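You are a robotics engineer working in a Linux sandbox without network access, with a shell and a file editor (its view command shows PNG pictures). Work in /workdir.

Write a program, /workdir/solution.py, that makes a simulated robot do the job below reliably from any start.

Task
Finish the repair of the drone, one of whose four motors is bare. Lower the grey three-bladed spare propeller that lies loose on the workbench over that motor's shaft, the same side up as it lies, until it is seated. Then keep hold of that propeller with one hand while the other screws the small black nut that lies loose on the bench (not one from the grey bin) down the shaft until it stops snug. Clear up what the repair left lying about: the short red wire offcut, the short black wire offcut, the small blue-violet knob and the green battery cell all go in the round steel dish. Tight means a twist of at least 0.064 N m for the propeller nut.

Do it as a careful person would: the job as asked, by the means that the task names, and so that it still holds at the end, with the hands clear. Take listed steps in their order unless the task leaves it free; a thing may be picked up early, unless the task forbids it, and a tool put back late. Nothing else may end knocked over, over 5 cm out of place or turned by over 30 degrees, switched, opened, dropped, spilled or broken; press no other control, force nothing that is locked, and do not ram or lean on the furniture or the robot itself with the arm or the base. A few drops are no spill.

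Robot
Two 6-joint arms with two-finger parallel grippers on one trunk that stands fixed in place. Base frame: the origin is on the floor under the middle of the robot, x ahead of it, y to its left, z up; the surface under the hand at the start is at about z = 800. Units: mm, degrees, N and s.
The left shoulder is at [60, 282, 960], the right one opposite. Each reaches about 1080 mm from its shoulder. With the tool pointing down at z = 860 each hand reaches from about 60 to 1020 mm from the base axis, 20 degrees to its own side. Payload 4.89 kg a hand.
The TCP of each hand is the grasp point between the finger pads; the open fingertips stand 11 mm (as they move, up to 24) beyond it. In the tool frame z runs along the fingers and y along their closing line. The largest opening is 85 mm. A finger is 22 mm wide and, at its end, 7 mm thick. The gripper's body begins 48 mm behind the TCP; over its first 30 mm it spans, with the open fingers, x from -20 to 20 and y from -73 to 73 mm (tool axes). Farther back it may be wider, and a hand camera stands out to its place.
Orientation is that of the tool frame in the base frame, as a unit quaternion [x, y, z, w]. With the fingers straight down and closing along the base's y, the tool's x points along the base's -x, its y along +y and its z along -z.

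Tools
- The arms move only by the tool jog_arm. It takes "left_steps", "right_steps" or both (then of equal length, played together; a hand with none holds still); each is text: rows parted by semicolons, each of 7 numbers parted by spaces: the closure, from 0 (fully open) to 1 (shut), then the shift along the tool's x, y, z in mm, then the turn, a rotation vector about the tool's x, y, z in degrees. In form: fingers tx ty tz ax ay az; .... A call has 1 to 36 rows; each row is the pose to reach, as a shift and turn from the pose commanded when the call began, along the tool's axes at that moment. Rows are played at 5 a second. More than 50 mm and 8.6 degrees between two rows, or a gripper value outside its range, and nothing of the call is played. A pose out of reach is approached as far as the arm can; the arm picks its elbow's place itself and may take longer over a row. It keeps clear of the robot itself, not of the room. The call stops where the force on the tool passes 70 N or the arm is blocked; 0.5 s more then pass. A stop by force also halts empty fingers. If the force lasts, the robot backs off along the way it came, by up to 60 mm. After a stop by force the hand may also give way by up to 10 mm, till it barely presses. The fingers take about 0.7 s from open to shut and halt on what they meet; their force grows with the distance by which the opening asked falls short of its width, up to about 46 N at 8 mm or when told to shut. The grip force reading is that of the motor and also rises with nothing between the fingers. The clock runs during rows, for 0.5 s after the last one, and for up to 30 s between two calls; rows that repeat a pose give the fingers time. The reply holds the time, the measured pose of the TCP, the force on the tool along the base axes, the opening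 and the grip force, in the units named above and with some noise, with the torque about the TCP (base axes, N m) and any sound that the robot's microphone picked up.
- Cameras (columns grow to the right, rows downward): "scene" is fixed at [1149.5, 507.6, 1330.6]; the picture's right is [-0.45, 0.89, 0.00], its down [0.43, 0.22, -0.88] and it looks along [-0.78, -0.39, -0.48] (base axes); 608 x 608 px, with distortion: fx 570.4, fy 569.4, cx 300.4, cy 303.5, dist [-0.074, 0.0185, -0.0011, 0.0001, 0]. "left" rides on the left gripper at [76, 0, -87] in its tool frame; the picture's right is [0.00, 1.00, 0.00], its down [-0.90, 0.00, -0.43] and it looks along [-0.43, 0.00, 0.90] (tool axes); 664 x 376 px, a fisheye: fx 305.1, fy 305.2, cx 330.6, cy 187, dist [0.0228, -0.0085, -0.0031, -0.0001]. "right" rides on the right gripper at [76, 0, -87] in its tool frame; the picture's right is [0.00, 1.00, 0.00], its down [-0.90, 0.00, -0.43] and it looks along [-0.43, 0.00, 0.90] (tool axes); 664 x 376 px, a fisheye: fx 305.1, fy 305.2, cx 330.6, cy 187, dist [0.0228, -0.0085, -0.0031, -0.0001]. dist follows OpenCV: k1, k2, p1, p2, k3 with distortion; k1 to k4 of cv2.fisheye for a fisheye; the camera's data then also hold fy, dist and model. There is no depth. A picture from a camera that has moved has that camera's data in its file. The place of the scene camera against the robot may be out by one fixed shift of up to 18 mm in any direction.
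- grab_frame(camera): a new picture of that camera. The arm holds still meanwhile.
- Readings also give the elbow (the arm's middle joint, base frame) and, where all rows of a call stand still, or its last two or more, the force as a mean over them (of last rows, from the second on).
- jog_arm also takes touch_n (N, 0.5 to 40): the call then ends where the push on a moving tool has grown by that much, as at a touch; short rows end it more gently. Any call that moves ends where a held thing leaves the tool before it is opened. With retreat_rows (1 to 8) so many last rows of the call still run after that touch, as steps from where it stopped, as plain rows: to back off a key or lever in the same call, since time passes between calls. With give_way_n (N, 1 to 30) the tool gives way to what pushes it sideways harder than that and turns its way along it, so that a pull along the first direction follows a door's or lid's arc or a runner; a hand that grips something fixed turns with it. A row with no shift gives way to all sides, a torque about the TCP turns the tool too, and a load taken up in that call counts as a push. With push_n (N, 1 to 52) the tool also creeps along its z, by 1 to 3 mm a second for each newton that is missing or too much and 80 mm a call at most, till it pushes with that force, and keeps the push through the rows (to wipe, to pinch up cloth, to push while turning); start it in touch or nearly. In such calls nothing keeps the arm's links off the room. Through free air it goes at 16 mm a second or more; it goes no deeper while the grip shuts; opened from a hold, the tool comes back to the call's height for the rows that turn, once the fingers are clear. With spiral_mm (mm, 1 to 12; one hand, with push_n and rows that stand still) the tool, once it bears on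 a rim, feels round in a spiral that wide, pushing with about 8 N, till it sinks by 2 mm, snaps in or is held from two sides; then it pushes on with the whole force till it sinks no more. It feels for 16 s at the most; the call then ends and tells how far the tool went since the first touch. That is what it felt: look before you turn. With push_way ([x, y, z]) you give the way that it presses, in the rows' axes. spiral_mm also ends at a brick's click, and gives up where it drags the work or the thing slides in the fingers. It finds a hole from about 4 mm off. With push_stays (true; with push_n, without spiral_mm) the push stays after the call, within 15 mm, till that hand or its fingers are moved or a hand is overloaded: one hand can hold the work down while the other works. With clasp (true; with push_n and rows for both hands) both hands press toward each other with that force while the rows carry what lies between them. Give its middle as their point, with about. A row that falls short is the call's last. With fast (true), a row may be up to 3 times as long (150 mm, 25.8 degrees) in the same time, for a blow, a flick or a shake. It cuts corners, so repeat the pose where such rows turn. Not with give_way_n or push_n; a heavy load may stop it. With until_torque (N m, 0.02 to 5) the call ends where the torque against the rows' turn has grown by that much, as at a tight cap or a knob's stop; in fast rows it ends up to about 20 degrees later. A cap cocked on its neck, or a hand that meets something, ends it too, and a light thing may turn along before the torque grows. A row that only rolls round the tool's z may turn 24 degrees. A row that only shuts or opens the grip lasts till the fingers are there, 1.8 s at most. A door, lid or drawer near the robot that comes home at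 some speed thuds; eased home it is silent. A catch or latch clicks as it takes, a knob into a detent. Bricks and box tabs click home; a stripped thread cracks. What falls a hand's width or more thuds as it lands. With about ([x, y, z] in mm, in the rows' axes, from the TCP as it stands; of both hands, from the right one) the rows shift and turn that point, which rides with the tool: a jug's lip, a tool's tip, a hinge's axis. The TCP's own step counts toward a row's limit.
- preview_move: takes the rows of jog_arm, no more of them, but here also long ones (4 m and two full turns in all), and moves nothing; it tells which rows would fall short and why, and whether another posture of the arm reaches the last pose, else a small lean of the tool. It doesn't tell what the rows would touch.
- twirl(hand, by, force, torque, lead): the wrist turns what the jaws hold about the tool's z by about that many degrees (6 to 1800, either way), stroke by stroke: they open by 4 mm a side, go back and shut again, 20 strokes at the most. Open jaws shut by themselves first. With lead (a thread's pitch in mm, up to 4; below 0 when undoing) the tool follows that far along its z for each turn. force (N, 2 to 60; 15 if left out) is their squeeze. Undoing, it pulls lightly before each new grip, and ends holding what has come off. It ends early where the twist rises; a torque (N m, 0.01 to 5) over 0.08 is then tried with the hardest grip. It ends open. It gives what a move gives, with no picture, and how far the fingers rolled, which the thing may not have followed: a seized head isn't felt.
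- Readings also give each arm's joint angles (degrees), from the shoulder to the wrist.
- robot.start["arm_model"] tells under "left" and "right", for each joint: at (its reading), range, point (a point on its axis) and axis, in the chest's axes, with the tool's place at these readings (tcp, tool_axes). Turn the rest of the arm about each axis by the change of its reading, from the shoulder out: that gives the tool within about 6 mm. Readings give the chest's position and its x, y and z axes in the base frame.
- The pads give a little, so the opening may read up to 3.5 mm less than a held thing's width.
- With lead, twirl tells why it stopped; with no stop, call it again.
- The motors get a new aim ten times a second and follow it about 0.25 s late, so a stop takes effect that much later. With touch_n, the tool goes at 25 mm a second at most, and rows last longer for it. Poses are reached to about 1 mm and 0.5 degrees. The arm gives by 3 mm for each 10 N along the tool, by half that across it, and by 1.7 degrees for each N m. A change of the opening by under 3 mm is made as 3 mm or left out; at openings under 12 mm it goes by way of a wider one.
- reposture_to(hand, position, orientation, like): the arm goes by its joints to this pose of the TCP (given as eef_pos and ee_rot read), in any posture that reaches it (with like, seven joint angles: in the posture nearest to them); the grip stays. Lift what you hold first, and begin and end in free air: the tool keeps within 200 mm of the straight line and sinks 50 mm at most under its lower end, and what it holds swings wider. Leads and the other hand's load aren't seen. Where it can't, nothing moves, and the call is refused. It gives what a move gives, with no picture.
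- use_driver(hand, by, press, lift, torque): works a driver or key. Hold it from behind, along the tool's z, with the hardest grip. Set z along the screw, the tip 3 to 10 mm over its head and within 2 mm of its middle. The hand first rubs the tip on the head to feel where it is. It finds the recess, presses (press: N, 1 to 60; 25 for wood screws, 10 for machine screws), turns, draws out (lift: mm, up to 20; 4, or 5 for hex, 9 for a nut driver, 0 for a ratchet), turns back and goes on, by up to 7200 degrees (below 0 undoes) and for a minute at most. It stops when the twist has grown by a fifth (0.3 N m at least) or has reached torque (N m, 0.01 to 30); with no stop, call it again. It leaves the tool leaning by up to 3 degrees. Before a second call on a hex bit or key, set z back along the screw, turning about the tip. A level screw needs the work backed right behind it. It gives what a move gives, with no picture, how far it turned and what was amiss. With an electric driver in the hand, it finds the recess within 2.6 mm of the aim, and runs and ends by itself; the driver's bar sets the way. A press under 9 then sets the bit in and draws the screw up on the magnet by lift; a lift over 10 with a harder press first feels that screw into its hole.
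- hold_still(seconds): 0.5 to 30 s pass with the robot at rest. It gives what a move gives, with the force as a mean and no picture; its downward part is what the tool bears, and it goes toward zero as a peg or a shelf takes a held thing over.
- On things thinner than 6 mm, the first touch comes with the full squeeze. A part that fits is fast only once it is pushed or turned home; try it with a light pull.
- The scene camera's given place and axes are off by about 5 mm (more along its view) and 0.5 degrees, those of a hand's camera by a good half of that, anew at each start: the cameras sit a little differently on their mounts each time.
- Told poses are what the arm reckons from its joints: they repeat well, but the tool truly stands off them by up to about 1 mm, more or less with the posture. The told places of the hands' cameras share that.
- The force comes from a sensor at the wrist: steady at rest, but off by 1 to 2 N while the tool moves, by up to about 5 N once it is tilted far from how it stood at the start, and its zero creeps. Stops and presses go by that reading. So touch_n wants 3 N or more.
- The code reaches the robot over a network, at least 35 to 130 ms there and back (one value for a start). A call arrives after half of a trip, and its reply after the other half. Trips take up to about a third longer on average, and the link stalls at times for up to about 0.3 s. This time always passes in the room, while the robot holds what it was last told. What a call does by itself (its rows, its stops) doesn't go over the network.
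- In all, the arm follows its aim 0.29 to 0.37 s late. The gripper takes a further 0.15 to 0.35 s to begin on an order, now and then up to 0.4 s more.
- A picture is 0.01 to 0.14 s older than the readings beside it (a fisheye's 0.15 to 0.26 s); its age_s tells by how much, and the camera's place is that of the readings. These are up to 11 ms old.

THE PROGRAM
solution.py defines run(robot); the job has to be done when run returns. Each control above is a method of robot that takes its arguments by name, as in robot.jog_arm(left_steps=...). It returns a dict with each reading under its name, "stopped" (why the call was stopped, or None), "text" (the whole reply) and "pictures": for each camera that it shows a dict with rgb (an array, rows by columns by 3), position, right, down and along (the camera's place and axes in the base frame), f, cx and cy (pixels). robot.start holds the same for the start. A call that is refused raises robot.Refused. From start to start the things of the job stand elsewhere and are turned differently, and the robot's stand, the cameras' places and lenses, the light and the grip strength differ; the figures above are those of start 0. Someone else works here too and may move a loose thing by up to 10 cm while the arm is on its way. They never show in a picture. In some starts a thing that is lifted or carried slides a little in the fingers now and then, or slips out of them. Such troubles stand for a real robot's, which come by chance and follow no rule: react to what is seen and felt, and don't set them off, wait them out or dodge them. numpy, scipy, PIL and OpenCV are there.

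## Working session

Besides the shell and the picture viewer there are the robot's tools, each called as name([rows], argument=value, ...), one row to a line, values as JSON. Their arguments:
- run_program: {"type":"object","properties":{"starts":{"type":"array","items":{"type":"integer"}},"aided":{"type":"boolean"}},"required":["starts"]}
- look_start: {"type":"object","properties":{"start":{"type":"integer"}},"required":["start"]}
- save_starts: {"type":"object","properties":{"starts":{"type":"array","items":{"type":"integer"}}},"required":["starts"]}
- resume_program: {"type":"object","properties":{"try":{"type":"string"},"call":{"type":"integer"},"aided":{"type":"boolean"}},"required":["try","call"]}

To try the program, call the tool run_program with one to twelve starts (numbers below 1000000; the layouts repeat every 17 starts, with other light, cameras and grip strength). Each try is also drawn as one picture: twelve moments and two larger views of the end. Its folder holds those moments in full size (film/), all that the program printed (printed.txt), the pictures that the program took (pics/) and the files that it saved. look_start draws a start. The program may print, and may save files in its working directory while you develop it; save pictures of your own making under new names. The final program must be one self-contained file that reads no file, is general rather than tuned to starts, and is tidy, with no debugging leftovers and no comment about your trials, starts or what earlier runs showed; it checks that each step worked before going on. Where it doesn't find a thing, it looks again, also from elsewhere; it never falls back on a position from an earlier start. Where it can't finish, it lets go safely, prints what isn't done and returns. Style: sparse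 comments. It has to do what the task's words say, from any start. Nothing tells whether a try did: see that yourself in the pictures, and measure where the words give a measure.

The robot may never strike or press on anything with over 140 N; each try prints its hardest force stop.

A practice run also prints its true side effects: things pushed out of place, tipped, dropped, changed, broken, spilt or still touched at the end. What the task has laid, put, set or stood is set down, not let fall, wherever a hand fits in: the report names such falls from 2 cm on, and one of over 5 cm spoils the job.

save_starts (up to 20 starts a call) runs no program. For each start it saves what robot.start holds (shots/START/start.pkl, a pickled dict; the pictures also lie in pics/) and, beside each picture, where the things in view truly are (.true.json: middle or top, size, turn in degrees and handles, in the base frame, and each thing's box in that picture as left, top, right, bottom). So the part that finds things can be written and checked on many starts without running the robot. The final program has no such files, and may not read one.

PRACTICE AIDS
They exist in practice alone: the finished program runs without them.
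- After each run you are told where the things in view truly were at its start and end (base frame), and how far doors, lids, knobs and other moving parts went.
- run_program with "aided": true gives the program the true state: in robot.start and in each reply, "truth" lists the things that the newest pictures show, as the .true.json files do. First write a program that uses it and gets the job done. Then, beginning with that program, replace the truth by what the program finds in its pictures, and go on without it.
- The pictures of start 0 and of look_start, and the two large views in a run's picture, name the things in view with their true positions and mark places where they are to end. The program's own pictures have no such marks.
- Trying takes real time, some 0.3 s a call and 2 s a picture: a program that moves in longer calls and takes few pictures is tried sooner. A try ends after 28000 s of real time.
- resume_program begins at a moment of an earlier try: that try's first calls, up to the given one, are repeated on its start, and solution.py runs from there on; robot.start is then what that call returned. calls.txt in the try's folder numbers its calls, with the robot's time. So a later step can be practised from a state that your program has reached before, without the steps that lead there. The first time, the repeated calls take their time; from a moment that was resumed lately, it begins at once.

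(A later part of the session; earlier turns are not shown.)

run_program(starts=[500,501,502,503,504,505,506,507,508,509,510,511])

```text
start 500: the program ran to its end; ended at 612 s after 294 calls; force stops 0; side effects: none; picture: runs/051_start500/film.png
truly, at the start (base frame, mm): drone motor middle [802.0, 27.0, 859.0], turned to 0.0 degrees (shut 0.0, open 360.0); clockwise spare propeller middle [522.0, 399.0, 805.0], turned 60.0 degrees; lithium cell middle [417.0, -82.0, 809.0], turned -99.0 degrees; steel parts dish middle [519.0, -254.0, 815.0], turned 23.0 degrees; control knob middle [553.0, -43.0, 810.0], turned -17.0 degrees; wire offcut middle [582.0, 64.0, 802.0], turned 123.0 degrees; wire offcut middle [691.0, -144.0, 802.0], turned -19.0 degrees; propeller nut middle [751.0, -160.0, 879.0], turned 180.0 degrees; anticlockwise propeller middle [742.0, -147.0, 873.0], turned 180.0 degrees; deep kit box catch middle [685.0, -304.0, 854.0], turned to 90.0 degrees (shut 0.0, open 90.0); drone motor middle [751.0, -160.0, 859.0], turned to -0.0 degrees (shut 0.0, open 360.0); joystick module middle [712.0, -344.0, 851.0], turned 67.0 degrees; sensor board middle [731.0, -289.0, 833.0], turned -113.0 degrees; pitch stick middle [738.0, 314.0, 861.0], turned to 0.0 degrees (shut -28.0, open 28.0); deep kit box catch middle [651.0, -385.0, 854.0], turned to 90.0 degrees (shut 0.0, open 90.0); thumb stick middle [725.0, -350.0, 851.0], turned to -0.0 degrees (shut -25.0, open 25.0)
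truly, at the end (base frame, mm): drone motor middle [803.0, 28.0, 859.0], turned to -12.9 degrees (shut 0.0, open 360.0); clockwise spare propeller middle [794.0, 14.0, 873.0], turned -55.0 degrees; lithium cell middle [552.0, -248.0, 823.0], turned -178.0 degrees; steel parts dish middle [519.0, -254.0, 815.0], turned 23.0 degrees; control knob middle [490.0, -254.0, 824.0], turned -44.0 degrees; wire offcut middle [514.0, -227.0, 816.0], turned -78.0 degrees; wire offcut middle [513.0, -276.0, 816.0], turned -95.0 degrees; deep kit box catch middle [651.0, -385.0, 854.0], turned to 90.0 degrees (shut 0.0, open 90.0); servo plug middle [666.0, -388.0, 857.0], turned 167.0 degrees; voltage knob middle [533.0, -728.0, 884.0], turned to 0.0 degrees (shut 0.0, open 270.0); supply power button middle [590.0, -646.0, 829.0], slid to -0.0 (shut 0.0, open 3.0); marker pen middle [380.0, -710.0, 809.0], turned -100.0 degrees; plastic cell tub middle [635.0, 575.0, 818.0], turned -176.0 degrees; output button middle [571.0, -679.0, 829.0], slid to -0.0 (shut 0.0, open 3.0); servo lead middle [713.0, -436.0, 863.0]; nut driver middle [480.0, 681.0, 812.0], turned -90.0 degrees
truly, parts that move: drone motor turns from 0 (shut) to 360 (open) degrees: 0 at the start, 0 to 0 on the way, -0 at the end; deep kit box catch turns from 0 (shut) to 90 (open) degrees: 90 at the start, 90 to 90 on the way, 90 at the end; drone motor turns from 0 (shut) to 360 (open) degrees: -0 at the start, -0 to -0 on the way, 0 at the end; pitch stick turns from -28 (shut) to 28 (open) degrees: 0 at the start, 0 to 0 on the way, 0 at the end; deep kit box catch turns from 0 (shut) to 90 (open) degrees: 90 at the start, 90 to 90 on the way, 90 at the end; thumb stick turns from -25 (shut) to 25 (open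) degrees: -0 at the start, -0 to -0 on the way, -0 at the end; drone motor turns from 0 (shut) to 360 (open) degrees: 0 at the start, -13.7 to 0 on the way, -12.9 at the end; radio power switch slides from 0 (shut) to 8 (open) mm: -0 at the start, -0 to -0 on the way, -0 at the end
solution.py:102: RuntimeWarning: divide by zero encountered in divide
  return self.origin + rays * ((z - self.origin[2]) / rays[..., 2:])
solution.py:102: RuntimeWarning: invalid value encountered in multiply
  return self.origin + rays * ((z - self.origin[2]) / rays[..., 2:])

start 501: the program ran to its end; ended at 572 s after 264 calls; force stops 0; side effects: none; picture: runs/051_start501/film.png
truly, at the start (base frame, mm): drone motor middle [752.0, 77.0, 859.0], turned to 0.0 degrees (shut 0.0, open 360.0); clockwise spare propeller middle [446.0, 407.0, 805.0], turned 25.0 degrees; lithium cell middle [358.0, -2.0, 809.0], turned -62.0 degrees; steel parts dish middle [447.0, -132.0, 815.0], turned -35.0 degrees; control knob middle [552.0, 20.0, 810.0], turned -145.0 degrees; wire offcut middle [437.0, 127.0, 802.0], turned 154.0 degrees; wire offcut middle [635.0, -7.0, 802.0], turned 48.0 degrees; pitch stick middle [688.0, 364.0, 861.0], turned to 0.0 degrees (shut -28.0, open 28.0); deep kit box catch middle [636.0, -254.0, 854.0], turned to 90.0 degrees (shut 0.0, open 90.0); propeller nut middle [701.0, -110.0, 879.0], turned -180.0 degrees; radio power switch middle [684.0, 414.0, 846.0], slid to -0.0 (shut 0.0, open 8.0); throttle stick middle [676.0, 456.0, 858.0], turned to -28.0 degrees (shut -28.0, open 28.0); anticlockwise propeller middle [692.0, -97.0, 873.0], turned -180.0 degrees; glass fuse middle [596.0, 300.0, 802.0], turned -90.0 degrees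; drone motor middle [701.0, -110.0, 859.0], turned to -0.0 degrees (shut 0.0, open 360.0); deep kit box catch middle [601.0, -334.0, 854.0], turned to 90.0 degrees (shut 0.0, open 90.0)
truly, at the end (base frame, mm): drone motor middle [751.0, 78.0, 859.0], turned to -30.6 degrees (shut 0.0, open 360.0); clockwise spare propeller middle [767.0, 78.0, 873.0], turned 65.0 degrees; lithium cell middle [473.0, -129.0, 823.0], turned 0.0 degrees; steel parts dish middle [447.0, -132.0, 815.0], turned -35.0 degrees; control knob middle [417.0, -130.0, 824.0], turned 165.0 degrees; wire offcut middle [443.0, -107.0, 816.0], turned 78.0 degrees; wire offcut middle [442.0, -152.0, 816.0], turned 101.0 degrees; voltage knob middle [483.0, -677.0, 884.0], turned to 0.0 degrees (shut 0.0, open 270.0); supply power button middle [540.0, -596.0, 829.0], slid to -0.0 (shut 0.0, open 3.0); deep kit box catch middle [601.0, -334.0, 854.0], turned to 90.0 degrees (shut 0.0, open 90.0); servo plug middle [616.0, -338.0, 857.0], turned 167.0 degrees; output button middle [521.0, -629.0, 829.0], slid to -0.0 (shut 0.0, open 3.0); servo lead middle [663.0, -386.0, 863.0]; marker pen middle [330.0, -660.0, 809.0], turned -100.0 degrees; bench power supply middle [561.0, -670.0, 864.0], turned -120.0 degrees; throttle stick middle [676.0, 456.0, 858.0], turned to -28.0 degrees (shut -28.0, open 28.0)
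truly, parts that move: drone motor turns from 0 (shut) to 360 (open) degrees: 0 at the start, 0 to 0 on the way, -0 at the end; pitch stick turns from -28 (shut) to 28 (open) degrees: 0 at the start, 0 to 0 on the way, 0 at the end; deep kit box catch turns from 0 (shut) to 90 (open) degrees: 90 at the start, 90 to 90 on the way, 90 at the end; radio power switch slides from 0 (shut) to 8 (open) mm: -0 at the start, -0 to -0 on the way, -0 at the end; throttle stick turns from -28 (shut) to 28 (open) degrees: -28 at the start, -28 to -28 on the way, -28 at the end; drone motor turns from 0 (shut) to 360 (open) degrees: -0 at the start, -0 to -0 on the way, 0 at the end; deep kit box catch turns from 0 (shut) to 90 (open) degrees: 90 at the start, 90 to 90 on the way, 90 at the end; drone motor turns from 0 (shut) to 360 (open) degrees: 0 at the start, -30.6 to 0 on the way, -30.6 at the end

start 502: the program ran to its end; ended at 611 s after 293 calls; force stops 0; side effects: none; picture: runs/051_start502/film.png
truly, at the start (base frame, mm): drone motor middle [702.0, -23.0, 859.0], turned to 0.0 degrees (shut 0.0, open 360.0); clockwise spare propeller middle [348.0, 300.0, 805.0], turned -59.0 degrees; lithium cell middle [393.0, -114.0, 809.0], turned -74.0 degrees; steel parts dish middle [432.0, -298.0, 815.0], turned 149.0 degrees; control knob middle [453.0, -179.0, 810.0], turned -148.0 degrees; wire offcut middle [445.0, -61.0, 802.0], turned -166.0 degrees; wire offcut middle [484.0, -96.0, 802.0], turned 165.0 degrees; black battery lead middle [773.0, -218.0, 915.0]; red battery lead middle [775.0, -225.0, 913.0]; propeller nut middle [651.0, -210.0, 879.0], turned 180.0 degrees; drone battery plug middle [761.0, -217.0, 897.0], turned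 166.0 degrees; anticlockwise propeller middle [642.0, -197.0, 873.0], turned 180.0 degrees; drone power socket middle [761.0, -217.0, 885.0], turned 166.0 degrees; deep kit box catch middle [585.0, -354.0, 854.0], turned to 90.0 degrees (shut 0.0, open 90.0); pitch stick middle [638.0, 264.0, 861.0], turned to 0.0 degrees (shut -28.0, open 28.0); drone motor middle [651.0, -210.0, 859.0], turned to -0.0 degrees (shut 0.0, open 360.0)
truly, at the end (base frame, mm): drone motor middle [701.0, -23.0, 859.0], turned to 95.4 degrees (shut 0.0, open 360.0); clockwise spare propeller middle [717.0, -22.0, 873.0], turned 68.0 degrees; lithium cell middle [450.0, -297.0, 823.0], turned -1.0 degrees; steel parts dish middle [432.0, -298.0, 815.0], turned 149.0 degrees; control knob middle [401.0, -297.0, 824.0], turned 134.0 degrees; wire offcut middle [426.0, -276.0, 816.0], turned 79.0 degrees; wire offcut middle [422.0, -319.0, 816.0], turned -101.0 degrees; deep kit box catch middle [551.0, -435.0, 854.0], turned to 90.0 degrees (shut 0.0, open 90.0); servo plug middle [566.0, -438.0, 857.0], turned 167.0 degrees; servo lead middle [613.0, -486.0, 863.0]; deep kit box catch middle [585.0, -354.0, 854.0], turned to 90.0 degrees (shut 0.0, open 90.0); plastic cell tub middle [535.0, 525.0, 818.0], turned -176.0 degrees; joystick module middle [612.0, -394.0, 851.0], turned 67.0 degrees; servo horn middle [637.0, -491.0, 866.0], turned to -0.0 degrees (shut -90.0, open 90.0); thumb stick middle [625.0, -400.0, 851.0], turned to -0.0 degrees (shut -25.0, open 25.0); throttle stick middle [626.0, 356.0, 858.0], turned to -28.0 degrees (shut -28.0, open 28.0)
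truly, parts that move: drone motor turns from 0 (shut) to 360 (open) degrees: 0 at the start, 0 to 0 on the way, -0 at the end; deep kit box catch turns from 0 (shut) to 90 (open) degrees: 90 at the start, 90 to 90 on the way, 90 at the end; pitch stick turns from -28 (shut) to 28 (open) degrees: 0 at the start, 0 to 0 on the way, 0 at the end; drone motor turns from 0 (shut) to 360 (open) degrees: -0 at the start, -0 to -0 on the way, -0 at the end; drone motor turns from 0 (shut) to 360 (open) degrees: 0 at the start, 0 to 96.5 on the way, 95.4 at the end; deep kit box catch turns from 0 (shut) to 90 (open) degrees: 90 at the start, 90 to 90 on the way, 90 at the end; radio power switch slides from 0 (shut) to 8 (open) mm: -0 at the start, -0 to -0 on the way, -0 at the end; throttle stick turns from -28 (shut) to 28 (open) degrees: -28 at the start, -28 to -28 on the way, -28 at the end
put the cell in the dish: it slipped out of the fingers

start 503: the program ran to its end; ended at 601 s after 286 calls; force stops 0; side effects: none; picture: runs/051_start503/film.png
truly, at the start (base frame, mm): drone motor middle [752.0, 27.0, 859.0], turned to 0.0 degrees (shut 0.0, open 360.0); clockwise spare propeller middle [382.0, 385.0, 805.0], turned -139.0 degrees; lithium cell middle [300.0, -107.0, 809.0], turned -94.0 degrees; steel parts dish middle [409.0, -256.0, 815.0], turned -71.0 degrees; control knob middle [415.0, -110.0, 810.0], turned 25.0 degrees; wire offcut middle [508.0, -18.0, 802.0], turned -84.0 degrees; wire offcut middle [570.0, -207.0, 802.0], turned 47.0 degrees; deep kit box catch middle [601.0, -385.0, 854.0], turned to 90.0 degrees (shut 0.0, open 90.0); servo plug middle [616.0, -388.0, 857.0], turned 167.0 degrees; deep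 kit box catch middle [635.0, -304.0, 854.0], turned to 90.0 degrees (shut 0.0, open 90.0); joystick module middle [662.0, -344.0, 851.0], turned 67.0 degrees; thumb stick middle [675.0, -350.0, 851.0], turned to -0.0 degrees (shut -25.0, open 25.0); servo lead middle [663.0, -436.0, 863.0]; servo horn middle [687.0, -441.0, 866.0], turned to -0.0 degrees (shut -90.0, open 90.0); buzzer middle [705.0, -336.0, 846.0], turned 170.0 degrees; relay middle [705.0, -378.0, 846.0], turned 170.0 degrees
truly, at the end (base frame, mm): drone motor middle [751.0, 28.0, 859.0], turned to 330.6 degrees (shut 0.0, open 360.0); clockwise spare propeller middle [767.0, 27.0, 873.0], turned 64.0 degrees; lithium cell middle [437.0, -255.0, 823.0], turned 180.0 degrees; steel parts dish middle [409.0, -256.0, 815.0], turned -71.0 degrees; control knob middle [380.0, -256.0, 824.0], turned 1.0 degrees; wire offcut middle [405.0, -226.0, 816.0], turned 83.0 degrees; wire offcut middle [401.0, -277.0, 816.0], turned -101.0 degrees; deep kit box catch middle [601.0, -385.0, 854.0], turned to 90.0 degrees (shut 0.0, open 90.0); servo plug middle [616.0, -388.0, 857.0], turned 167.0 degrees; servo lead middle [663.0, -436.0, 863.0]; supply power button middle [540.0, -646.0, 829.0], slid to -0.0 (shut 0.0, open 3.0); plastic cell tub middle [585.0, 575.0, 818.0], turned -176.0 degrees; voltage knob middle [483.0, -728.0, 884.0], turned to 0.0 degrees (shut 0.0, open 270.0); throttle stick middle [676.0, 406.0, 858.0], turned to -28.0 degrees (shut -28.0, open 28.0); deep kit box catch middle [635.0, -304.0, 854.0], turned to 90.0 degrees (shut 0.0, open 90.0); output button middle [521.0, -679.0, 829.0], slid to -0.0 (shut 0.0, open 3.0)
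truly, parts that move: drone motor turns from 0 (shut) to 360 (open) degrees: 0 at the start, 0 to 330.6 on the way, 330.6 at the end; deep kit box catch turns from 0 (shut) to 90 (open) degrees: 90 at the start, 90 to 90 on the way, 90 at the end; deep kit box catch turns from 0 (shut) to 90 (open) degrees: 90 at the start, 90 to 90 on the way, 90 at the end; thumb stick turns from -25 (shut) to 25 (open) degrees: -0 at the start, -0 to -0 on the way, -0 at the end; servo horn turns from -90 (shut) to 90 (open) degrees: -0 at the start, -0 to -0 on the way, -0 at the end; supply power button slides from 0 (shut) to 3 (open) mm: -0 at the start, -0 to -0 on the way, -0 at the end; pitch stick turns from -28 (shut) to 28 (open) degrees: 0 at the start, 0 to 0 on the way, 0 at the end; voltage knob turns from 0 (shut) to 270 (open) degrees: 0 at the start, 0 to 0 on the way, 0 at the end
put the knob in the dish: it has been moved

start 504: the program ran to its end; ended at 618 s after 284 calls; force stops 0; side effects: none; picture: runs/051_start504/film.png
truly, at the start (base frame, mm): drone motor middle [752.0, 27.0, 859.0], turned to 0.0 degrees (shut 0.0, open 360.0); clockwise spare propeller middle [366.0, 348.0, 805.0], turned 151.0 degrees; lithium cell middle [427.0, -88.0, 809.0], turned -58.0 degrees; steel parts dish middle [498.0, -249.0, 815.0], turned -178.0 degrees; control knob middle [609.0, -26.0, 810.0], turned -72.0 degrees; wire offcut middle [570.0, 58.0, 802.0], turned -172.0 degrees; wire offcut middle [654.0, -70.0, 802.0], turned -86.0 degrees; pitch stick middle [688.0, 314.0, 861.0], turned to 0.0 degrees (shut -28.0, open 28.0); throttle stick middle [676.0, 406.0, 858.0], turned to -28.0 degrees (shut -28.0, open 28.0);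 deep kit box catch middle [635.0, -304.0, 854.0], turned to 90.0 degrees (shut 0.0, open 90.0); radio power switch middle [684.0, 364.0, 846.0], slid to -0.0 (shut 0.0, open 8.0); arming switch middle [721.0, 422.0, 858.0], turned to -0.0 degrees (shut 0.0, open 40.0); deep kit box catch middle [601.0, -385.0, 854.0], turned to 90.0 degrees (shut 0.0, open 90.0); servo plug middle [616.0, -388.0, 857.0], turned 167.0 degrees; radio transmitter middle [690.0, 360.0, 821.0], turned -90.0 degrees; joystick module middle [662.0, -344.0, 851.0], turned 67.0 degrees
truly, at the end (base frame, mm): drone motor middle [750.0, 26.0, 859.0], turned to -2.6 degrees (shut 0.0, open 360.0); clockwise spare propeller middle [742.0, 40.0, 873.0], turned -173.0 degrees; lithium cell middle [504.0, -249.0, 823.0], turned 180.0 degrees; steel parts dish middle [498.0, -249.0, 815.0], turned -178.0 degrees; control knob middle [469.0, -251.0, 824.0], turned -120.0 degrees; wire offcut middle [488.0, -228.0, 816.0], turned -79.0 degrees; wire offcut middle [487.0, -272.0, 816.0], turned -105.0 degrees; deep kit box catch middle [601.0, -385.0, 854.0], turned to 90.0 degrees (shut 0.0, open 90.0); servo plug middle [616.0, -388.0, 857.0], turned 167.0 degrees; servo lead middle [663.0, -436.0, 863.0]; supply power button middle [540.0, -646.0, 829.0], slid to -0.0 (shut 0.0, open 3.0); plastic cell tub middle [585.0, 575.0, 818.0], turned -176.0 degrees; voltage knob middle [483.0, -728.0, 884.0], turned to 0.0 degrees (shut 0.0, open 270.0); deep kit box catch middle [635.0, -304.0, 854.0], turned to 90.0 degrees (shut 0.0, open 90.0); throttle stick middle [676.0, 406.0, 858.0], turned to -28.0 degrees (shut -28.0, open 28.0); output button middle [521.0, -679.0, 829.0], slid to -0.0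 (shut 0.0, open 3.0)
truly, parts that move: drone motor turns from 0 (shut) to 360 (open) degrees: 0 at the start, -3 to 0 on the way, -2.6 at the end; pitch stick turns from -28 (shut) to 28 (open) degrees: 0 at the start, 0 to 0 on the way, 0 at the end; throttle stick turns from -28 (shut) to 28 (open) degrees: -28 at the start, -28 to -28 on the way, -28 at the end; deep kit box catch turns from 0 (shut) to 90 (open) degrees: 90 at the start, 90 to 90 on the way, 90 at the end; radio power switch slides from 0 (shut) to 8 (open) mm: -0 at the start, -0 to -0 on the way, -0 at the end; arming switch turns from 0 (shut) to 40 (open) degrees: -0 at the start, -0 to -0 on the way, -0 at the end; deep kit box catch turns from 0 (shut) to 90 (open) degrees: 90 at the start, 90 to 90 on the way, 90 at the end; deep kit box catch turns from 0 (shut) to 90 (open) degrees: 90 at the start, 90 to 90 on the way, 90 at the end

start 505: the program ran to its end; ended at 572 s after 261 calls; force stops 0; side effects: none; picture: runs/051_start505/film.png
truly, at the start (base frame, mm): drone motor middle [702.0, 27.0, 859.0], turned to 0.0 degrees (shut 0.0, open 360.0); clockwise spare propeller middle [372.0, 435.0, 805.0], turned 158.0 degrees; lithium cell middle [309.0, -16.0, 809.0], turned -27.0 degrees; steel parts dish middle [396.0, -252.0, 815.0], turned -165.0 degrees; control knob middle [474.0, -70.0, 810.0], turned 121.0 degrees; wire offcut middle [413.0, 21.0, 802.0], turned -130.0 degrees; wire offcut middle [533.0, -40.0, 802.0], turned 57.0 degrees; pitch stick middle [638.0, 314.0, 861.0], turned to 0.0 degrees (shut -28.0, open 28.0); masking tape middle [440.0, 170.0, 812.0], turned -180.0 degrees; glass fuse middle [546.0, 250.0, 802.0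], turned -90.0 degrees; propeller nut middle [651.0, -160.0, 879.0], turned -180.0 degrees; anticlockwise propeller middle [642.0, -147.0, 873.0], turned -180.0 degrees; drone motor middle [651.0, -160.0, 859.0], turned to -0.0 degrees (shut 0.0, open 360.0); test probe middle [666.0, 171.0, 805.0], turned 174.0 degrees; test probe middle [656.0, 115.0, 805.0], turned 177.0 degrees; deep kit box catch middle [586.0, -304.0, 854.0], turned to 90.0 degrees (shut 0.0, open 90.0)
truly, at the end (base frame, mm): drone motor middle [702.0, 28.0, 859.0], turned to 2.3 degrees (shut 0.0, open 360.0); clockwise spare propeller middle [694.0, 42.0, 873.0], turned -175.0 degrees; lithium cell middle [430.0, -252.0, 823.0], turned 0.0 degrees; steel parts dish middle [396.0, -252.0, 815.0], turned -165.0 degrees; control knob middle [369.0, -253.0, 824.0], turned 91.0 degrees; wire offcut middle [388.0, -230.0, 816.0], turned -79.0 degrees; wire offcut middle [387.0, -277.0, 816.0], turned -102.0 degrees; deep kit box catch middle [551.0, -384.0, 854.0], turned to 90.0 degrees (shut 0.0, open 90.0); servo plug middle [566.0, -388.0, 857.0], turned 167.0 degrees; servo lead middle [613.0, -436.0, 863.0]; throttle stick middle [626.0, 406.0, 858.0], turned to -28.0 degrees (shut -28.0, open 28.0); plastic cell tub middle [535.0, 575.0, 818.0], turned -176.0 degrees; deep kit box catch middle [586.0, -304.0, 854.0], turned to 90.0 degrees (shut 0.0, open 90.0); joystick module middle [612.0, -344.0, 851.0], turned 67.0 degrees; supply power button middle [490.0, -646.0, 829.0], slid to -0.0 (shut 0.0, open 3.0); servo middle [643.0, -439.0, 851.0], turned 173.0 degrees
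truly, parts that move: drone motor turns from 0 (shut) to 360 (open) degrees: 0 at the start, -0.3 to 3.1 on the way, 3 at the end; pitch stick turns from -28 (shut) to 28 (open) degrees: 0 at the start, 0 to 0 on the way, 0 at the end; drone motor turns from 0 (shut) to 360 (open) degrees: -0 at the start, -0 to -0 on the way, -0 at the end; deep kit box catch turns from 0 (shut) to 90 (open) degrees: 90 at the start, 90 to 90 on the way, 90 at the end; drone motor turns from 0 (shut) to 360 (open) degrees: 0 at the start, 0 to 2.4 on the way, 2.3 at the end; radio power switch slides from 0 (shut) to 8 (open) mm: -0 at the start, -0 to -0 on the way, -0 at the end; deep kit box catch turns from 0 (shut) to 90 (open) degrees: 90 at the start, 90 to 90 on the way, 90 at the end; servo horn turns from -90 (shut) to 90 (open) degrees: -0 at the start, -0 to -0 on the way, -0 at the end

start 506: the program ran to its end; ended at 602 s after 283 calls; force stops 0; side effects: none; picture: runs/051_start506/film.png
truly, at the start (base frame, mm): drone motor middle [802.0, 27.0, 859.0], turned to 0.0 degrees (shut 0.0, open 360.0); clockwise spare propeller middle [514.0, 403.0, 805.0], turned -54.0 degrees; lithium cell middle [432.0, -88.0, 809.0], turned -129.0 degrees; steel parts dish middle [471.0, -312.0, 815.0], turned 11.0 degrees; control knob middle [572.0, -90.0, 810.0], turned 21.0 degrees; wire offcut middle [451.0, 18.0, 802.0], turned -137.0 degrees; wire offcut middle [647.0, -116.0, 802.0], turned -38.0 degrees; masking tape middle [540.0, 170.0, 812.0], turned 180.0 degrees; deep kit box catch middle [685.0, -304.0, 854.0], turned to 90.0 degrees (shut 0.0, open 90.0); propeller nut middle [751.0, -160.0, 879.0], turned 180.0 degrees; anticlockwise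 propeller middle [742.0, -147.0, 873.0], turned 180.0 degrees; deep kit box catch middle [651.0, -385.0, 854.0], turned to 90.0 degrees (shut 0.0, open 90.0); servo plug middle [666.0, -388.0, 857.0], turned 167.0 degrees; drone motor middle [751.0, -160.0, 859.0], turned to -0.0 degrees (shut 0.0, open 360.0); joystick module middle [712.0, -344.0, 851.0], turned 67.0 degrees; pitch stick middle [738.0, 314.0, 861.0], turned to 0.0 degrees (shut -28.0, open 28.0)
truly, at the end (base frame, mm): drone motor middle [800.0, 26.0, 859.0], turned to 1.5 degrees (shut 0.0, open 360.0); clockwise spare propeller middle [816.0, 25.0, 873.0], turned 62.0 degrees; lithium cell middle [485.0, -310.0, 823.0], turned -180.0 degrees; steel parts dish middle [471.0, -312.0, 815.0], turned 11.0 degrees; control knob middle [442.0, -309.0, 824.0], turned 6.0 degrees; wire offcut middle [462.0, -286.0, 816.0], turned -79.0 degrees; wire offcut middle [463.0, -331.0, 816.0], turned -101.0 degrees; deep kit box catch middle [651.0, -385.0, 854.0], turned to 90.0 degrees (shut 0.0, open 90.0); servo plug middle [666.0, -388.0, 857.0], turned 167.0 degrees; voltage knob middle [533.0, -728.0, 884.0], turned to 0.0 degrees (shut 0.0, open 270.0); plastic cell tub middle [635.0, 575.0, 818.0], turned -176.0 degrees; marker pen middle [380.0, -710.0, 809.0], turned -100.0 degrees; output button middle [571.0, -679.0, 829.0], slid to -0.0 (shut 0.0, open 3.0); servo lead middle [713.0, -436.0, 863.0]; nut driver middle [480.0, 681.0, 812.0], turned -90.0 degrees; deep kit box catch middle [685.0, -304.0, 854.0], turned to 90.0 degrees (shut 0.0, open 90.0)
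truly, parts that move: drone motor turns from 0 (shut) to 360 (open) degrees: 0 at the start, 0 to 0.2 on the way, 0.2 at the end; deep kit box catch turns from 0 (shut) to 90 (open) degrees: 90 at the start, 90 to 90 on the way, 90 at the end; deep kit box catch turns from 0 (shut) to 90 (open) degrees: 90 at the start, 90 to 90 on the way, 90 at the end; drone motor turns from 0 (shut) to 360 (open) degrees: -0 at the start, -0 to -0 on the way, 0 at the end; pitch stick turns from -28 (shut) to 28 (open) degrees: 0 at the start, 0 to 0 on the way, 0 at the end; drone motor turns from 0 (shut) to 360 (open) degrees: 0 at the start, 0 to 2.6 on the way, 1.5 at the end; deep kit box catch turns from 0 (shut) to 90 (open) degrees: 90 at the start, 90 to 90 on the way, 90 at the end; voltage knob turns from 0 (shut) to 270 (open) degrees: 0 at the start, 0 to 0 on the way, 0 at the end
put the knob in the dish: it has been moved

start 507: the program ran to its end; ended at 611 s after 290 calls; force stops 0; side effects: none; picture: runs/051_start507/film.png
truly, at the start (base frame, mm): drone motor middle [702.0, -23.0, 859.0], turned to 0.0 degrees (shut 0.0, open 360.0); clockwise spare propeller middle [452.0, 335.0, 805.0], turned -114.0 degrees; lithium cell middle [298.0, -173.0, 809.0], turned 155.0 degrees; steel parts dish middle [403.0, -358.0, 815.0], turned 127.0 degrees; control knob middle [508.0, -137.0, 810.0], turned 173.0 degrees; wire offcut middle [484.0, -47.0, 802.0], turned 75.0 degrees; wire offcut middle [562.0, -238.0, 802.0], turned 19.0 degrees; deep kit box catch middle [585.0, -354.0, 854.0], turned to 90.0 degrees (shut 0.0, open 90.0); propeller nut middle [651.0, -210.0, 879.0], turned 180.0 degrees; anticlockwise propeller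 middle [642.0, -197.0, 873.0], turned 180.0 degrees; joystick module middle [612.0, -394.0, 851.0], turned 67.0 degrees; drone motor middle [651.0, -210.0, 859.0], turned to -0.0 degrees (shut 0.0, open 360.0); thumb stick middle [625.0, -400.0, 851.0], turned to -0.0 degrees (shut -25.0, open 25.0); servo plug middle [566.0, -438.0, 857.0], turned 167.0 degrees; deep kit box catch middle [551.0, -435.0, 854.0], turned to 90.0 degrees (shut 0.0, open 90.0); sensor board middle [631.0, -339.0, 833.0], turned -113.0 degrees
truly, at the end (base frame, mm): drone motor middle [701.0, -22.0, 859.0], turned to 169.3 degrees (shut 0.0, open 360.0); clockwise spare propeller middle [717.0, -21.0, 873.0], turned 68.0 degrees; lithium cell middle [429.0, -356.0, 823.0], turned -180.0 degrees; steel parts dish middle [403.0, -358.0, 815.0], turned 127.0 degrees; control knob middle [376.0, -358.0, 824.0], turned 107.0 degrees; wire offcut middle [399.0, -337.0, 816.0], turned 79.0 degrees; wire offcut middle [392.0, -376.0, 816.0], turned -102.0 degrees; deep kit box catch middle [551.0, -435.0, 854.0], turned to 90.0 degrees (shut 0.0, open 90.0); servo plug middle [566.0, -438.0, 857.0], turned 167.0 degrees; plastic cell tub middle [535.0, 525.0, 818.0], turned -176.0 degrees; servo lead middle [613.0, -486.0, 863.0]; deep kit box catch middle [585.0, -354.0, 854.0], turned to 90.0 degrees (shut 0.0, open 90.0); joystick module middle [612.0, -394.0, 851.0], turned 67.0 degrees; servo horn middle [637.0, -491.0, 866.0], turned to -0.0 degrees (shut -90.0, open 90.0); thumb stick middle [625.0, -400.0, 851.0], turned to -0.0 degrees (shut -25.0, open 25.0); throttle stick middle [626.0, 356.0, 858.0], turned to -28.0 degrees (shut -28.0, open 28.0)
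truly, parts that move: drone motor turns from 0 (shut) to 360 (open) degrees: 0 at the start, 0 to 0 on the way, 0 at the end; deep kit box catch turns from 0 (shut) to 90 (open) degrees: 90 at the start, 90 to 90 on the way, 90 at the end; drone motor turns from 0 (shut) to 360 (open) degrees: -0 at the start, -0 to -0 on the way, 0 at the end; thumb stick turns from -25 (shut) to 25 (open) degrees: -0 at the start, -0 to -0 on the way, -0 at the end; deep kit box catch turns from 0 (shut) to 90 (open) degrees: 90 at the start, 90 to 90 on the way, 90 at the end; drone motor turns from 0 (shut) to 360 (open) degrees: 0 at the start, 0 to 170 on the way, 169.3 at the end; servo horn turns from -90 (shut) to 90 (open) degrees: -0 at the start, -0 to -0 on the way, -0 at the end; pitch stick turns from -28 (shut) to 28 (open) degrees: 0 at the start, 0 to 0 on the way, 0 at the end

start 508: the program ran to its end; ended at 729 s after 379 calls; force stops 0; side effects: none; picture: runs/051_start508/film.png
truly, at the start (base frame, mm): drone motor middle [702.0, 27.0, 859.0], turned to 0.0 degrees (shut 0.0, open 360.0); clockwise spare propeller middle [347.0, 356.0, 805.0], turned -95.0 degrees; lithium cell middle [320.0, -147.0, 809.0], turned -4.0 degrees; steel parts dish middle [447.0, -347.0, 815.0], turned -15.0 degrees; control knob middle [393.0, -155.0, 810.0], turned -54.0 degrees; wire offcut middle [500.0, -84.0, 802.0], turned 159.0 degrees; wire offcut middle [532.0, -199.0, 802.0], turned 89.0 degrees; deep kit box catch middle [585.0, -304.0, 854.0], turned to 90.0 degrees (shut 0.0, open 90.0); propeller nut middle [651.0, -160.0, 879.0], turned 180.0 degrees; anticlockwise propeller middle [642.0, -147.0, 873.0], turned 180.0 degrees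; drone motor middle [651.0, -160.0, 859.0], turned to -0.0 degrees (shut 0.0, open 360.0); joystick module middle [612.0, -344.0, 851.0], turned 67.0 degrees; thumb stick middle [625.0, -350.0, 851.0], turned to -0.0 degrees (shut -25.0, open 25.0); sensor board middle [631.0, -289.0, 833.0], turned -113.0 degrees; deep kit box catch middle [551.0, -385.0, 854.0], turned to 90.0 degrees (shut 0.0, open 90.0); servo plug middle [566.0, -388.0, 857.0], turned 167.0 degrees
truly, at the end (base frame, mm): drone motor middle [700.0, 26.0, 859.0], turned to -46.9 degrees (shut 0.0, open 360.0); clockwise spare propeller middle [717.0, 26.0, 873.0], turned 67.0 degrees; lithium cell middle [468.0, -350.0, 823.0], turned -180.0 degrees; steel parts dish middle [447.0, -347.0, 815.0], turned -15.0 degrees; control knob middle [417.0, -349.0, 824.0], turned -107.0 degrees; wire offcut middle [442.0, -322.0, 816.0], turned 79.0 degrees; wire offcut middle [440.0, -372.0, 816.0], turned 80.0 degrees; deep kit box catch middle [551.0, -385.0, 854.0], turned to 90.0 degrees (shut 0.0, open 90.0); servo plug middle [566.0, -388.0, 857.0], turned 167.0 degrees; servo lead middle [613.0, -436.0, 863.0]; throttle stick middle [626.0, 406.0, 858.0], turned to -28.0 degrees (shut -28.0, open 28.0); plastic cell tub middle [535.0, 575.0, 818.0], turned -176.0 degrees; deep kit box catch middle [585.0, -304.0, 854.0], turned to 90.0 degrees (shut 0.0, open 90.0); joystick module middle [612.0, -344.0, 851.0], turned 67.0 degrees; supply power button middle [490.0, -646.0, 829.0], slid to -0.0 (shut 0.0, open 3.0); servo middle [643.0, -439.0, 851.0], turned 173.0 degrees
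truly, parts that move: drone motor turns from 0 (shut) to 360 (open) degrees: 0 at the start, -10.2 to 0 on the way, -10.2 at the end; deep kit box catch turns from 0 (shut) to 90 (open) degrees: 90 at the start, 90 to 90 on the way, 90 at the end; drone motor turns from 0 (shut) to 360 (open) degrees: -0 at the start, -0 to -0 on the way, -0 at the end; thumb stick turns from -25 (shut) to 25 (open) degrees: -0 at the start, -0 to -0 on the way, -0 at the end; deep kit box catch turns from 0 (shut) to 90 (open) degrees: 90 at the start, 90 to 90 on the way, 90 at the end; drone motor turns from 0 (shut) to 360 (open) degrees: 0 at the start, -47.5 to 0 on the way, -46.9 at the end; servo horn turns from -90 (shut) to 90 (open) degrees: -0 at the start, -0 to -0 on the way, -0 at the end; supply power button slides from 0 (shut) to 3 (open) mm: -0 at the start, -0 to -0 on the way, -0 at the end
put the knob in the dish: it slipped out of the fingers
put the cell in the dish: it slipped out of the fingers
put the cell in the dish: it slipped out of the fingers
put the cell in the dish: it has been moved

start 509: the program ran to its end; ended at 573 s after 268 calls; force stops 0; side effects: none; picture: runs/051_start509/film.png
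truly, at the start (base frame, mm): drone motor middle [752.0, 77.0, 859.0], turned to 0.0 degrees (shut 0.0, open 360.0); clockwise spare propeller middle [467.0, 433.0, 805.0], turned -83.0 degrees; lithium cell middle [410.0, -88.0, 809.0], turned -166.0 degrees; steel parts dish middle [444.0, -211.0, 815.0], turned 95.0 degrees; control knob middle [532.0, -61.0, 810.0], turned 159.0 degrees; wire offcut middle [470.0, 26.0, 802.0], turned 161.0 degrees; wire offcut middle [580.0, 9.0, 802.0], turned 168.0 degrees; propeller nut middle [701.0, -110.0, 879.0], turned 180.0 degrees; deep kit box catch middle [635.0, -254.0, 854.0], turned to 90.0 degrees (shut 0.0, open 90.0); anticlockwise propeller middle [692.0, -97.0, 873.0], turned 180.0 degrees; drone motor middle [701.0, -110.0, 859.0], turned to -0.0 degrees (shut 0.0, open 360.0); joystick module middle [662.0, -294.0, 851.0], turned 67.0 degrees; deep kit box catch middle [601.0, -335.0, 854.0], turned to 90.0 degrees (shut 0.0, open 90.0); sensor board middle [681.0, -239.0, 833.0], turned -113.0 degrees; servo plug middle [616.0, -338.0, 857.0], turned 167.0 degrees; thumb stick middle [675.0, -300.0, 851.0], turned to -0.0 degrees (shut -25.0, open 25.0)
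truly, at the end (base frame, mm): drone motor middle [752.0, 79.0, 859.0], turned to 9.8 degrees (shut 0.0, open 360.0); clockwise spare propeller middle [745.0, 65.0, 873.0], turned -52.0 degrees; lithium cell middle [451.0, -214.0, 823.0], turned 0.0 degrees; steel parts dish middle [444.0, -211.0, 815.0], turned 95.0 degrees; control knob middle [416.0, -214.0, 824.0], turned 126.0 degrees; wire offcut middle [439.0, -193.0, 816.0], turned 79.0 degrees; wire offcut middle [435.0, -236.0, 816.0], turned -101.0 degrees; voltage knob middle [483.0, -678.0, 884.0], turned to 0.0 degrees (shut 0.0, open 270.0); supply power button middle [540.0, -596.0, 829.0], slid to -0.0 (shut 0.0, open 3.0); deep kit box catch middle [601.0, -335.0, 854.0], turned to 90.0 degrees (shut 0.0, open 90.0); servo plug middle [616.0, -338.0, 857.0], turned 167.0 degrees; output button middle [521.0, -629.0, 829.0], slid to -0.0 (shut 0.0, open 3.0); servo lead middle [663.0, -386.0, 863.0]; marker pen middle [330.0, -660.0, 809.0], turned -100.0 degrees; bench power supply middle [561.0, -670.0, 864.0], turned -120.0 degrees; throttle stick middle [676.0, 456.0, 858.0], turned to -28.0 degrees (shut -28.0, open 28.0)
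truly, parts that move: drone motor turns from 0 (shut) to 360 (open) degrees: 0 at the start, -0.3 to 0.1 on the way, -0.3 at the end; deep kit box catch turns from 0 (shut) to 90 (open) degrees: 90 at the start, 90 to 90 on the way, 90 at the end; drone motor turns from 0 (shut) to 360 (open) degrees: -0 at the start, -0 to -0 on the way, 0 at the end; deep kit box catch turns from 0 (shut) to 90 (open) degrees: 90 at the start, 90 to 90 on the way, 90 at the end; thumb stick turns from -25 (shut) to 25 (open) degrees: -0 at the start, -0 to -0 on the way, -0 at the end; drone motor turns from 0 (shut) to 360 (open) degrees: 0 at the start, 0 to 9.8 on the way, 9.8 at the end; voltage knob turns from 0 (shut) to 270 (open) degrees: 0 at the start, 0 to 0 on the way, 0 at the end; supply power button slides from 0 (shut) to 3 (open) mm: -0 at the start, -0 to -0 on the way, -0 at the end

start 510: the program ran to its end; ended at 595 s after 284 calls; force stops 0; side effects: none; picture: runs/051_start510/film.png
truly, at the start (base frame, mm): drone motor middle [752.0, 77.0, 859.0], turned to 0.0 degrees (shut 0.0, open 360.0); clockwise spare propeller middle [481.0, 427.0, 805.0], turned -15.0 degrees; lithium cell middle [319.0, -85.0, 809.0], turned 17.0 degrees; steel parts dish middle [481.0, -291.0, 815.0], turned -122.0 degrees; control knob middle [386.0, -76.0, 810.0], turned -37.0 degrees; wire offcut middle [436.0, 1.0, 802.0], turned -35.0 degrees; wire offcut middle [503.0, -39.0, 802.0], turned -57.0 degrees; deep kit box catch middle [635.0, -254.0, 854.0], turned to 90.0 degrees (shut 0.0, open 90.0); deep kit box catch middle [601.0, -335.0, 854.0], turned to 90.0 degrees (shut 0.0, open 90.0); servo plug middle [616.0, -338.0, 857.0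], turned 167.0 degrees; joystick module middle [662.0, -294.0, 851.0], turned 67.0 degrees; thumb stick middle [675.0, -300.0, 851.0], turned to -0.0 degrees (shut -25.0, open 25.0); propeller nut middle [701.0, -110.0, 879.0], turned 180.0 degrees; sensor board middle [681.0, -239.0, 833.0], turned -113.0 degrees; anticlockwise propeller middle [692.0, -97.0, 873.0], turned 180.0 degrees; masking tape middle [490.0, 220.0, 812.0], turned 180.0 degrees
truly, at the end (base frame, mm): drone motor middle [752.0, 78.0, 859.0], turned to -0.5 degrees (shut 0.0, open 360.0); clockwise spare propeller middle [743.0, 91.0, 873.0], turned -170.0 degrees; lithium cell middle [515.0, -288.0, 823.0], turned 0.0 degrees; steel parts dish middle [481.0, -291.0, 815.0], turned -122.0 degrees; control knob middle [454.0, -289.0, 824.0], turned -76.0 degrees; wire offcut middle [475.0, -266.0, 816.0], turned -79.0 degrees; wire offcut middle [476.0, -310.0, 816.0], turned -100.0 degrees; voltage knob middle [483.0, -678.0, 884.0], turned to 0.0 degrees (shut 0.0, open 270.0); supply power button middle [540.0, -596.0, 829.0], slid to -0.0 (shut 0.0, open 3.0); deep kit box catch middle [601.0, -335.0, 854.0], turned to 90.0 degrees (shut 0.0, open 90.0); servo plug middle [616.0, -338.0, 857.0], turned 167.0 degrees; output button middle [521.0, -629.0, 829.0], slid to -0.0 (shut 0.0, open 3.0); servo lead middle [663.0, -386.0, 863.0]; marker pen middle [330.0, -660.0, 809.0], turned -100.0 degrees; bench power supply middle [561.0, -670.0, 864.0], turned -120.0 degrees; throttle stick middle [676.0, 456.0, 858.0], turned to -28.0 degrees (shut -28.0, open 28.0)
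truly, parts that move: drone motor turns from 0 (shut) to 360 (open) degrees: 0 at the start, -0.9 to 0 on the way, -0.5 at the end; deep kit box catch turns from 0 (shut) to 90 (open) degrees: 90 at the start, 90 to 90 on the way, 90 at the end; deep kit box catch turns from 0 (shut) to 90 (open) degrees: 90 at the start, 90 to 90 on the way, 90 at the end; thumb stick turns from -25 (shut) to 25 (open) degrees: -0 at the start, -0 to -0 on the way, -0 at the end; voltage knob turns from 0 (shut) to 270 (open) degrees: 0 at the start, 0 to 0 on the way, 0 at the end; supply power button slides from 0 (shut) to 3 (open) mm: -0 at the start, -0 to -0 on the way, -0 at the end; deep kit box catch turns from 0 (shut) to 90 (open) degrees: 90 at the start, 90 to 90 on the way, 90 at the end; pitch stick turns from -28 (shut) to 28 (open) degrees: 0 at the start, 0 to 0 on the way, 0 at the end

start 511: the program ran to its end; ended at 567 s after 255 calls; force stops 0; side effects: none; picture: runs/051_start511/film.png
truly, at the start (base frame, mm): drone motor middle [802.0, 77.0, 859.0], turned to 0.0 degrees (shut 0.0, open 360.0); clockwise spare propeller middle [517.0, 402.0, 805.0], turned -157.0 degrees; lithium cell middle [494.0, -18.0, 809.0], turned -81.0 degrees; steel parts dish middle [538.0, -263.0, 815.0], turned -100.0 degrees; control knob middle [600.0, -68.0, 810.0], turned 84.0 degrees; wire offcut middle [565.0, 54.0, 802.0], turned -4.0 degrees; wire offcut middle [704.0, -142.0, 802.0], turned -95.0 degrees; pitch stick middle [738.0, 364.0, 861.0], turned to 0.0 degrees (shut -28.0, open 28.0); deep kit box catch middle [685.0, -254.0, 854.0], turned to 90.0 degrees (shut 0.0, open 90.0); propeller nut middle [751.0, -110.0, 879.0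], turned 180.0 degrees; anticlockwise propeller middle [742.0, -97.0, 873.0], turned 180.0 degrees; radio power switch middle [734.0, 414.0, 846.0], slid to -0.0 (shut 0.0, open 8.0); deep kit box catch middle [651.0, -335.0, 854.0], turned to 90.0 degrees (shut 0.0, open 90.0); throttle stick middle [726.0, 456.0, 858.0], turned to -28.0 degrees (shut -28.0, open 28.0); servo plug middle [666.0, -338.0, 857.0], turned 167.0 degrees; masking tape middle [540.0, 220.0, 812.0], turned 180.0 degrees
truly, at the end (base frame, mm): drone motor middle [802.0, 78.0, 859.0], turned to 2.2 degrees (shut 0.0, open 360.0); clockwise spare propeller middle [818.0, 78.0, 873.0], turned 67.0 degrees; lithium cell middle [568.0, -266.0, 823.0], turned -179.0 degrees; steel parts dish middle [538.0, -263.0, 815.0], turned -100.0 degrees; control knob middle [510.0, -264.0, 824.0], turned 41.0 degrees; wire offcut middle [529.0, -239.0, 816.0], turned -106.0 degrees; wire offcut middle [543.0, -262.0, 816.0], turned -68.0 degrees; voltage knob middle [533.0, -678.0, 884.0], turned to 0.0 degrees (shut 0.0, open 270.0); marker pen middle [380.0, -660.0, 809.0], turned -100.0 degrees; supply power button middle [590.0, -596.0, 829.0], slid to -0.0 (shut 0.0, open 3.0); output button middle [571.0, -629.0, 829.0], slid to -0.0 (shut 0.0, open 3.0); deep kit box catch middle [651.0, -335.0, 854.0], turned to 90.0 degrees (shut 0.0, open 90.0); servo plug middle [666.0, -338.0, 857.0], turned 167.0 degrees; masking tape middle [540.0, 220.0, 812.0], turned 180.0 degrees; bench power supply middle [611.0, -671.0, 864.0], turned -120.0 degrees; servo lead middle [713.0, -386.0, 863.0]
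truly, parts that move: drone motor turns from 0 (shut) to 360 (open) degrees: 0 at the start, 0 to 2.2 on the way, 2.2 at the end; pitch stick turns from -28 (shut) to 28 (open) degrees: 0 at the start, 0 to 0 on the way, 0 at the end; deep kit box catch turns from 0 (shut) to 90 (open) degrees: 90 at the start, 90 to 90 on the way, 90 at the end; radio power switch slides from 0 (shut) to 8 (open) mm: -0 at the start, -0 to -0 on the way, -0 at the end; deep kit box catch turns from 0 (shut) to 90 (open) degrees: 90 at the start, 90 to 90 on the way, 90 at the end; throttle stick turns from -28 (shut) to 28 (open) degrees: -28 at the start, -28 to -28 on the way, -28 at the end; voltage knob turns from 0 (shut) to 270 (open) degrees: 0 at the start, 0 to 0 on the way, 0 at the end; supply power button slides from 0 (shut) to 3 (open) mm: -0 at the start, -0 to -0 on the way, -0 at the end
put the red wire in the dish: it slipped out of the fingers
put the black wire in the dish: it slipped out of the fingers
```

```bash
cd /workdir; ls runs/051_start500 runs/051_start500/film | head -30; grep -n twirl runs/051_start50[0-3]/calls.txt | cut -c1-250
```

```text
runs/051_start500:
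calls.txt
film
film.png
pics
printed.txt
solution.py

runs/051_start500/film:
00_0s.png
01_19s.png
02_50s.png
03_75s.png
04_110s.png
05_134s.png
06_169s.png
07_201s.png
08_302s.png
09_430s.png
10_536s.png
11_612s.png
runs/051_start500/calls.txt:138:138 301.8 s twirl
runs/051_start500/calls.txt:144:144 369.7 s twirl
runs/051_start500/calls.txt:147:147 407.7 s twirl
runs/051_start501/calls.txt:125:125 283.4 s twirl
runs/051_start501/calls.txt:127:127 346.9 s twirl
runs/051_start501/calls.txt:128:128 383.3 s twirl
runs/051_start502/calls.txt:124:124 286.1 s twirl
runs/051_start502/calls.txt:125:125 348.8 s twirl
runs/051_start502/calls.txt:127:127 385.7 s twirl
runs/051_start503/calls.txt:122:122 283.8 s twirl
runs/051_start503/calls.txt:125:125 347.5 s twirl
runs/051_start503/calls.txt:128:128 384.8 s twirl
```

View /workdir/runs/051_start508/film.png

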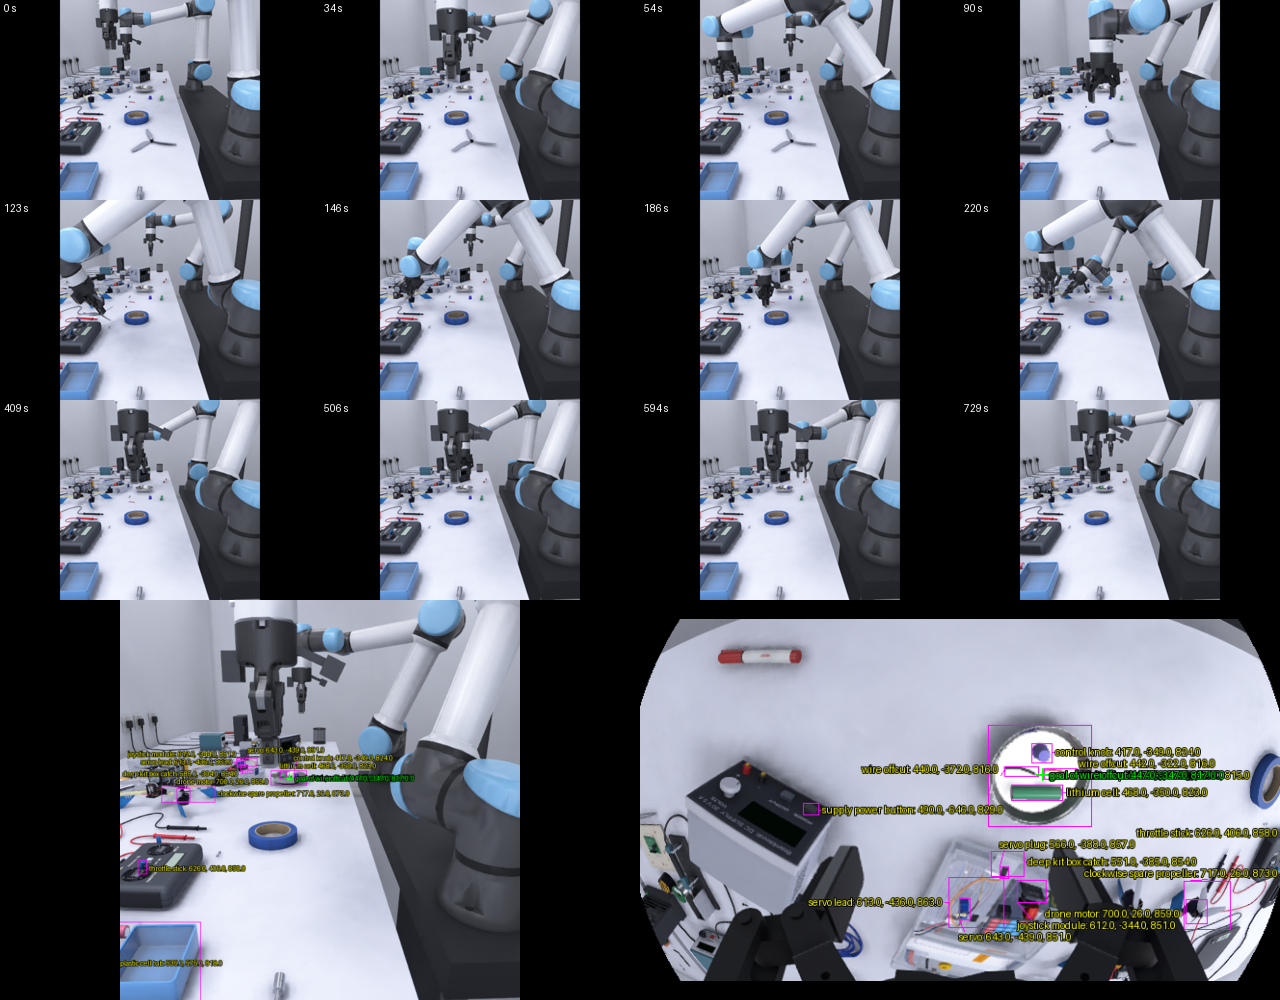

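```bash
cd /workdir && grep -h "twirl\|'by'" runs/041_*/log.txt runs/043_*/log.txt | grep -i "twist" | cut -c1-420 | head -3; grep -h "^\[[0-9]* [0-9]*s\]   r " runs/043_start409/log.txt | sed -n 1,8p | cut -c1-140
```

```text
[140 412s]   l {'by': 1080, 'force': 20, 'torque': 0.12, 'lead': 0.8} [753.2, 78.3, 900.3] F [0.2, 0.4, -0.6] op 14.1 fingers rolled: 250.0 strokes: 4 stopped: the twist at the wrist rose to the torque asked for
[136 379s]   l {'by': 1080, 'force': 20, 'torque': 0.12, 'lead': 0.8} [751.7, -21.9, 901.9] F [0.5, -0.7, 1.2] op 13.9 fingers rolled: 253.0 strokes: 4 stopped: the twist at the wrist rose to the torque asked for
[125 363s]   l {'by': 1080, 'force': 20, 'torque': 0.12, 'lead': 0.8} [752.3, 27.4, 902.2] F [-1.0, -0.5, 0.6] op 14.1 fingers rolled: 254.0 strokes: 4 stopped: the twist at the wrist rose to the torque asked for
[111 200s]   r  [714.0, 19.3, 898.2] F [0.3, 1.8, -2.8] op 40.4
[112 202s]   r {'touch_n': 8} [736.2, 42.2, 873.2] F [0.3, 1.7, -2.6] op 40.4
[113 205s]   r  [736.3, 42.0, 873.3] F [0.5, 1.2, -2.5] op 15.6
[131 390s]   r  [736.2, 41.9, 873.2] F [0.3, 2.2, -2.4] op 40.0
[157 429s]   r  [553.5, 55.5, 874.7] F [-0.3, 1.0, 0.6] op 22.4
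[159 433s]   r {'touch_n': 8} [553.9, 55.7, 832.7] F [-0.3, 0.8, 0.2] op 22.4
[160 434s]   r {'touch_n': 8} [553.0, 54.9, 827.8] F [0.0, 0.4, 0.5] op 22.4
[161 436s]   r {'touch_n': 4} [553.6, 55.7, 824.0] F [-0.6, 0.0, 1.1] op 22.4 stopped in row 8 (right hand): the force on the tool changed b
```

```bash
cd /workdir && grep -h "'by'" runs/*/log.txt | grep -o "strokes: [0-9]*.*" | sed 's/strokes: [0-9]* *//' | sort | uniq -c | sort -rn | cut -c1-250 | head; grep -h "'by'" runs/0[2-4]*/log.txt | grep "twist" | grep -o "rolled: [0-9]*" | sort | uniq -c | sort -k3 -n | awk '{printf "%s(%s) ",$3,$1}'
```

```text
     92 
     42 stopped: the twist at the wrist rose to the torque asked for
      3 stopped: the grip shut on nothing
      1 stopped: the jaws are shut, and hold nothing
1(1) 225(1) 227(1) 228(4) 229(1) 230(5) 250(1) 251(2) 252(2) 253(5) 254(3) 255(1) 256(1) 259(1) 271(1) 278(2) 279(1) 329(1) 341(1) 343(1) 421(1) 446(1) 
```

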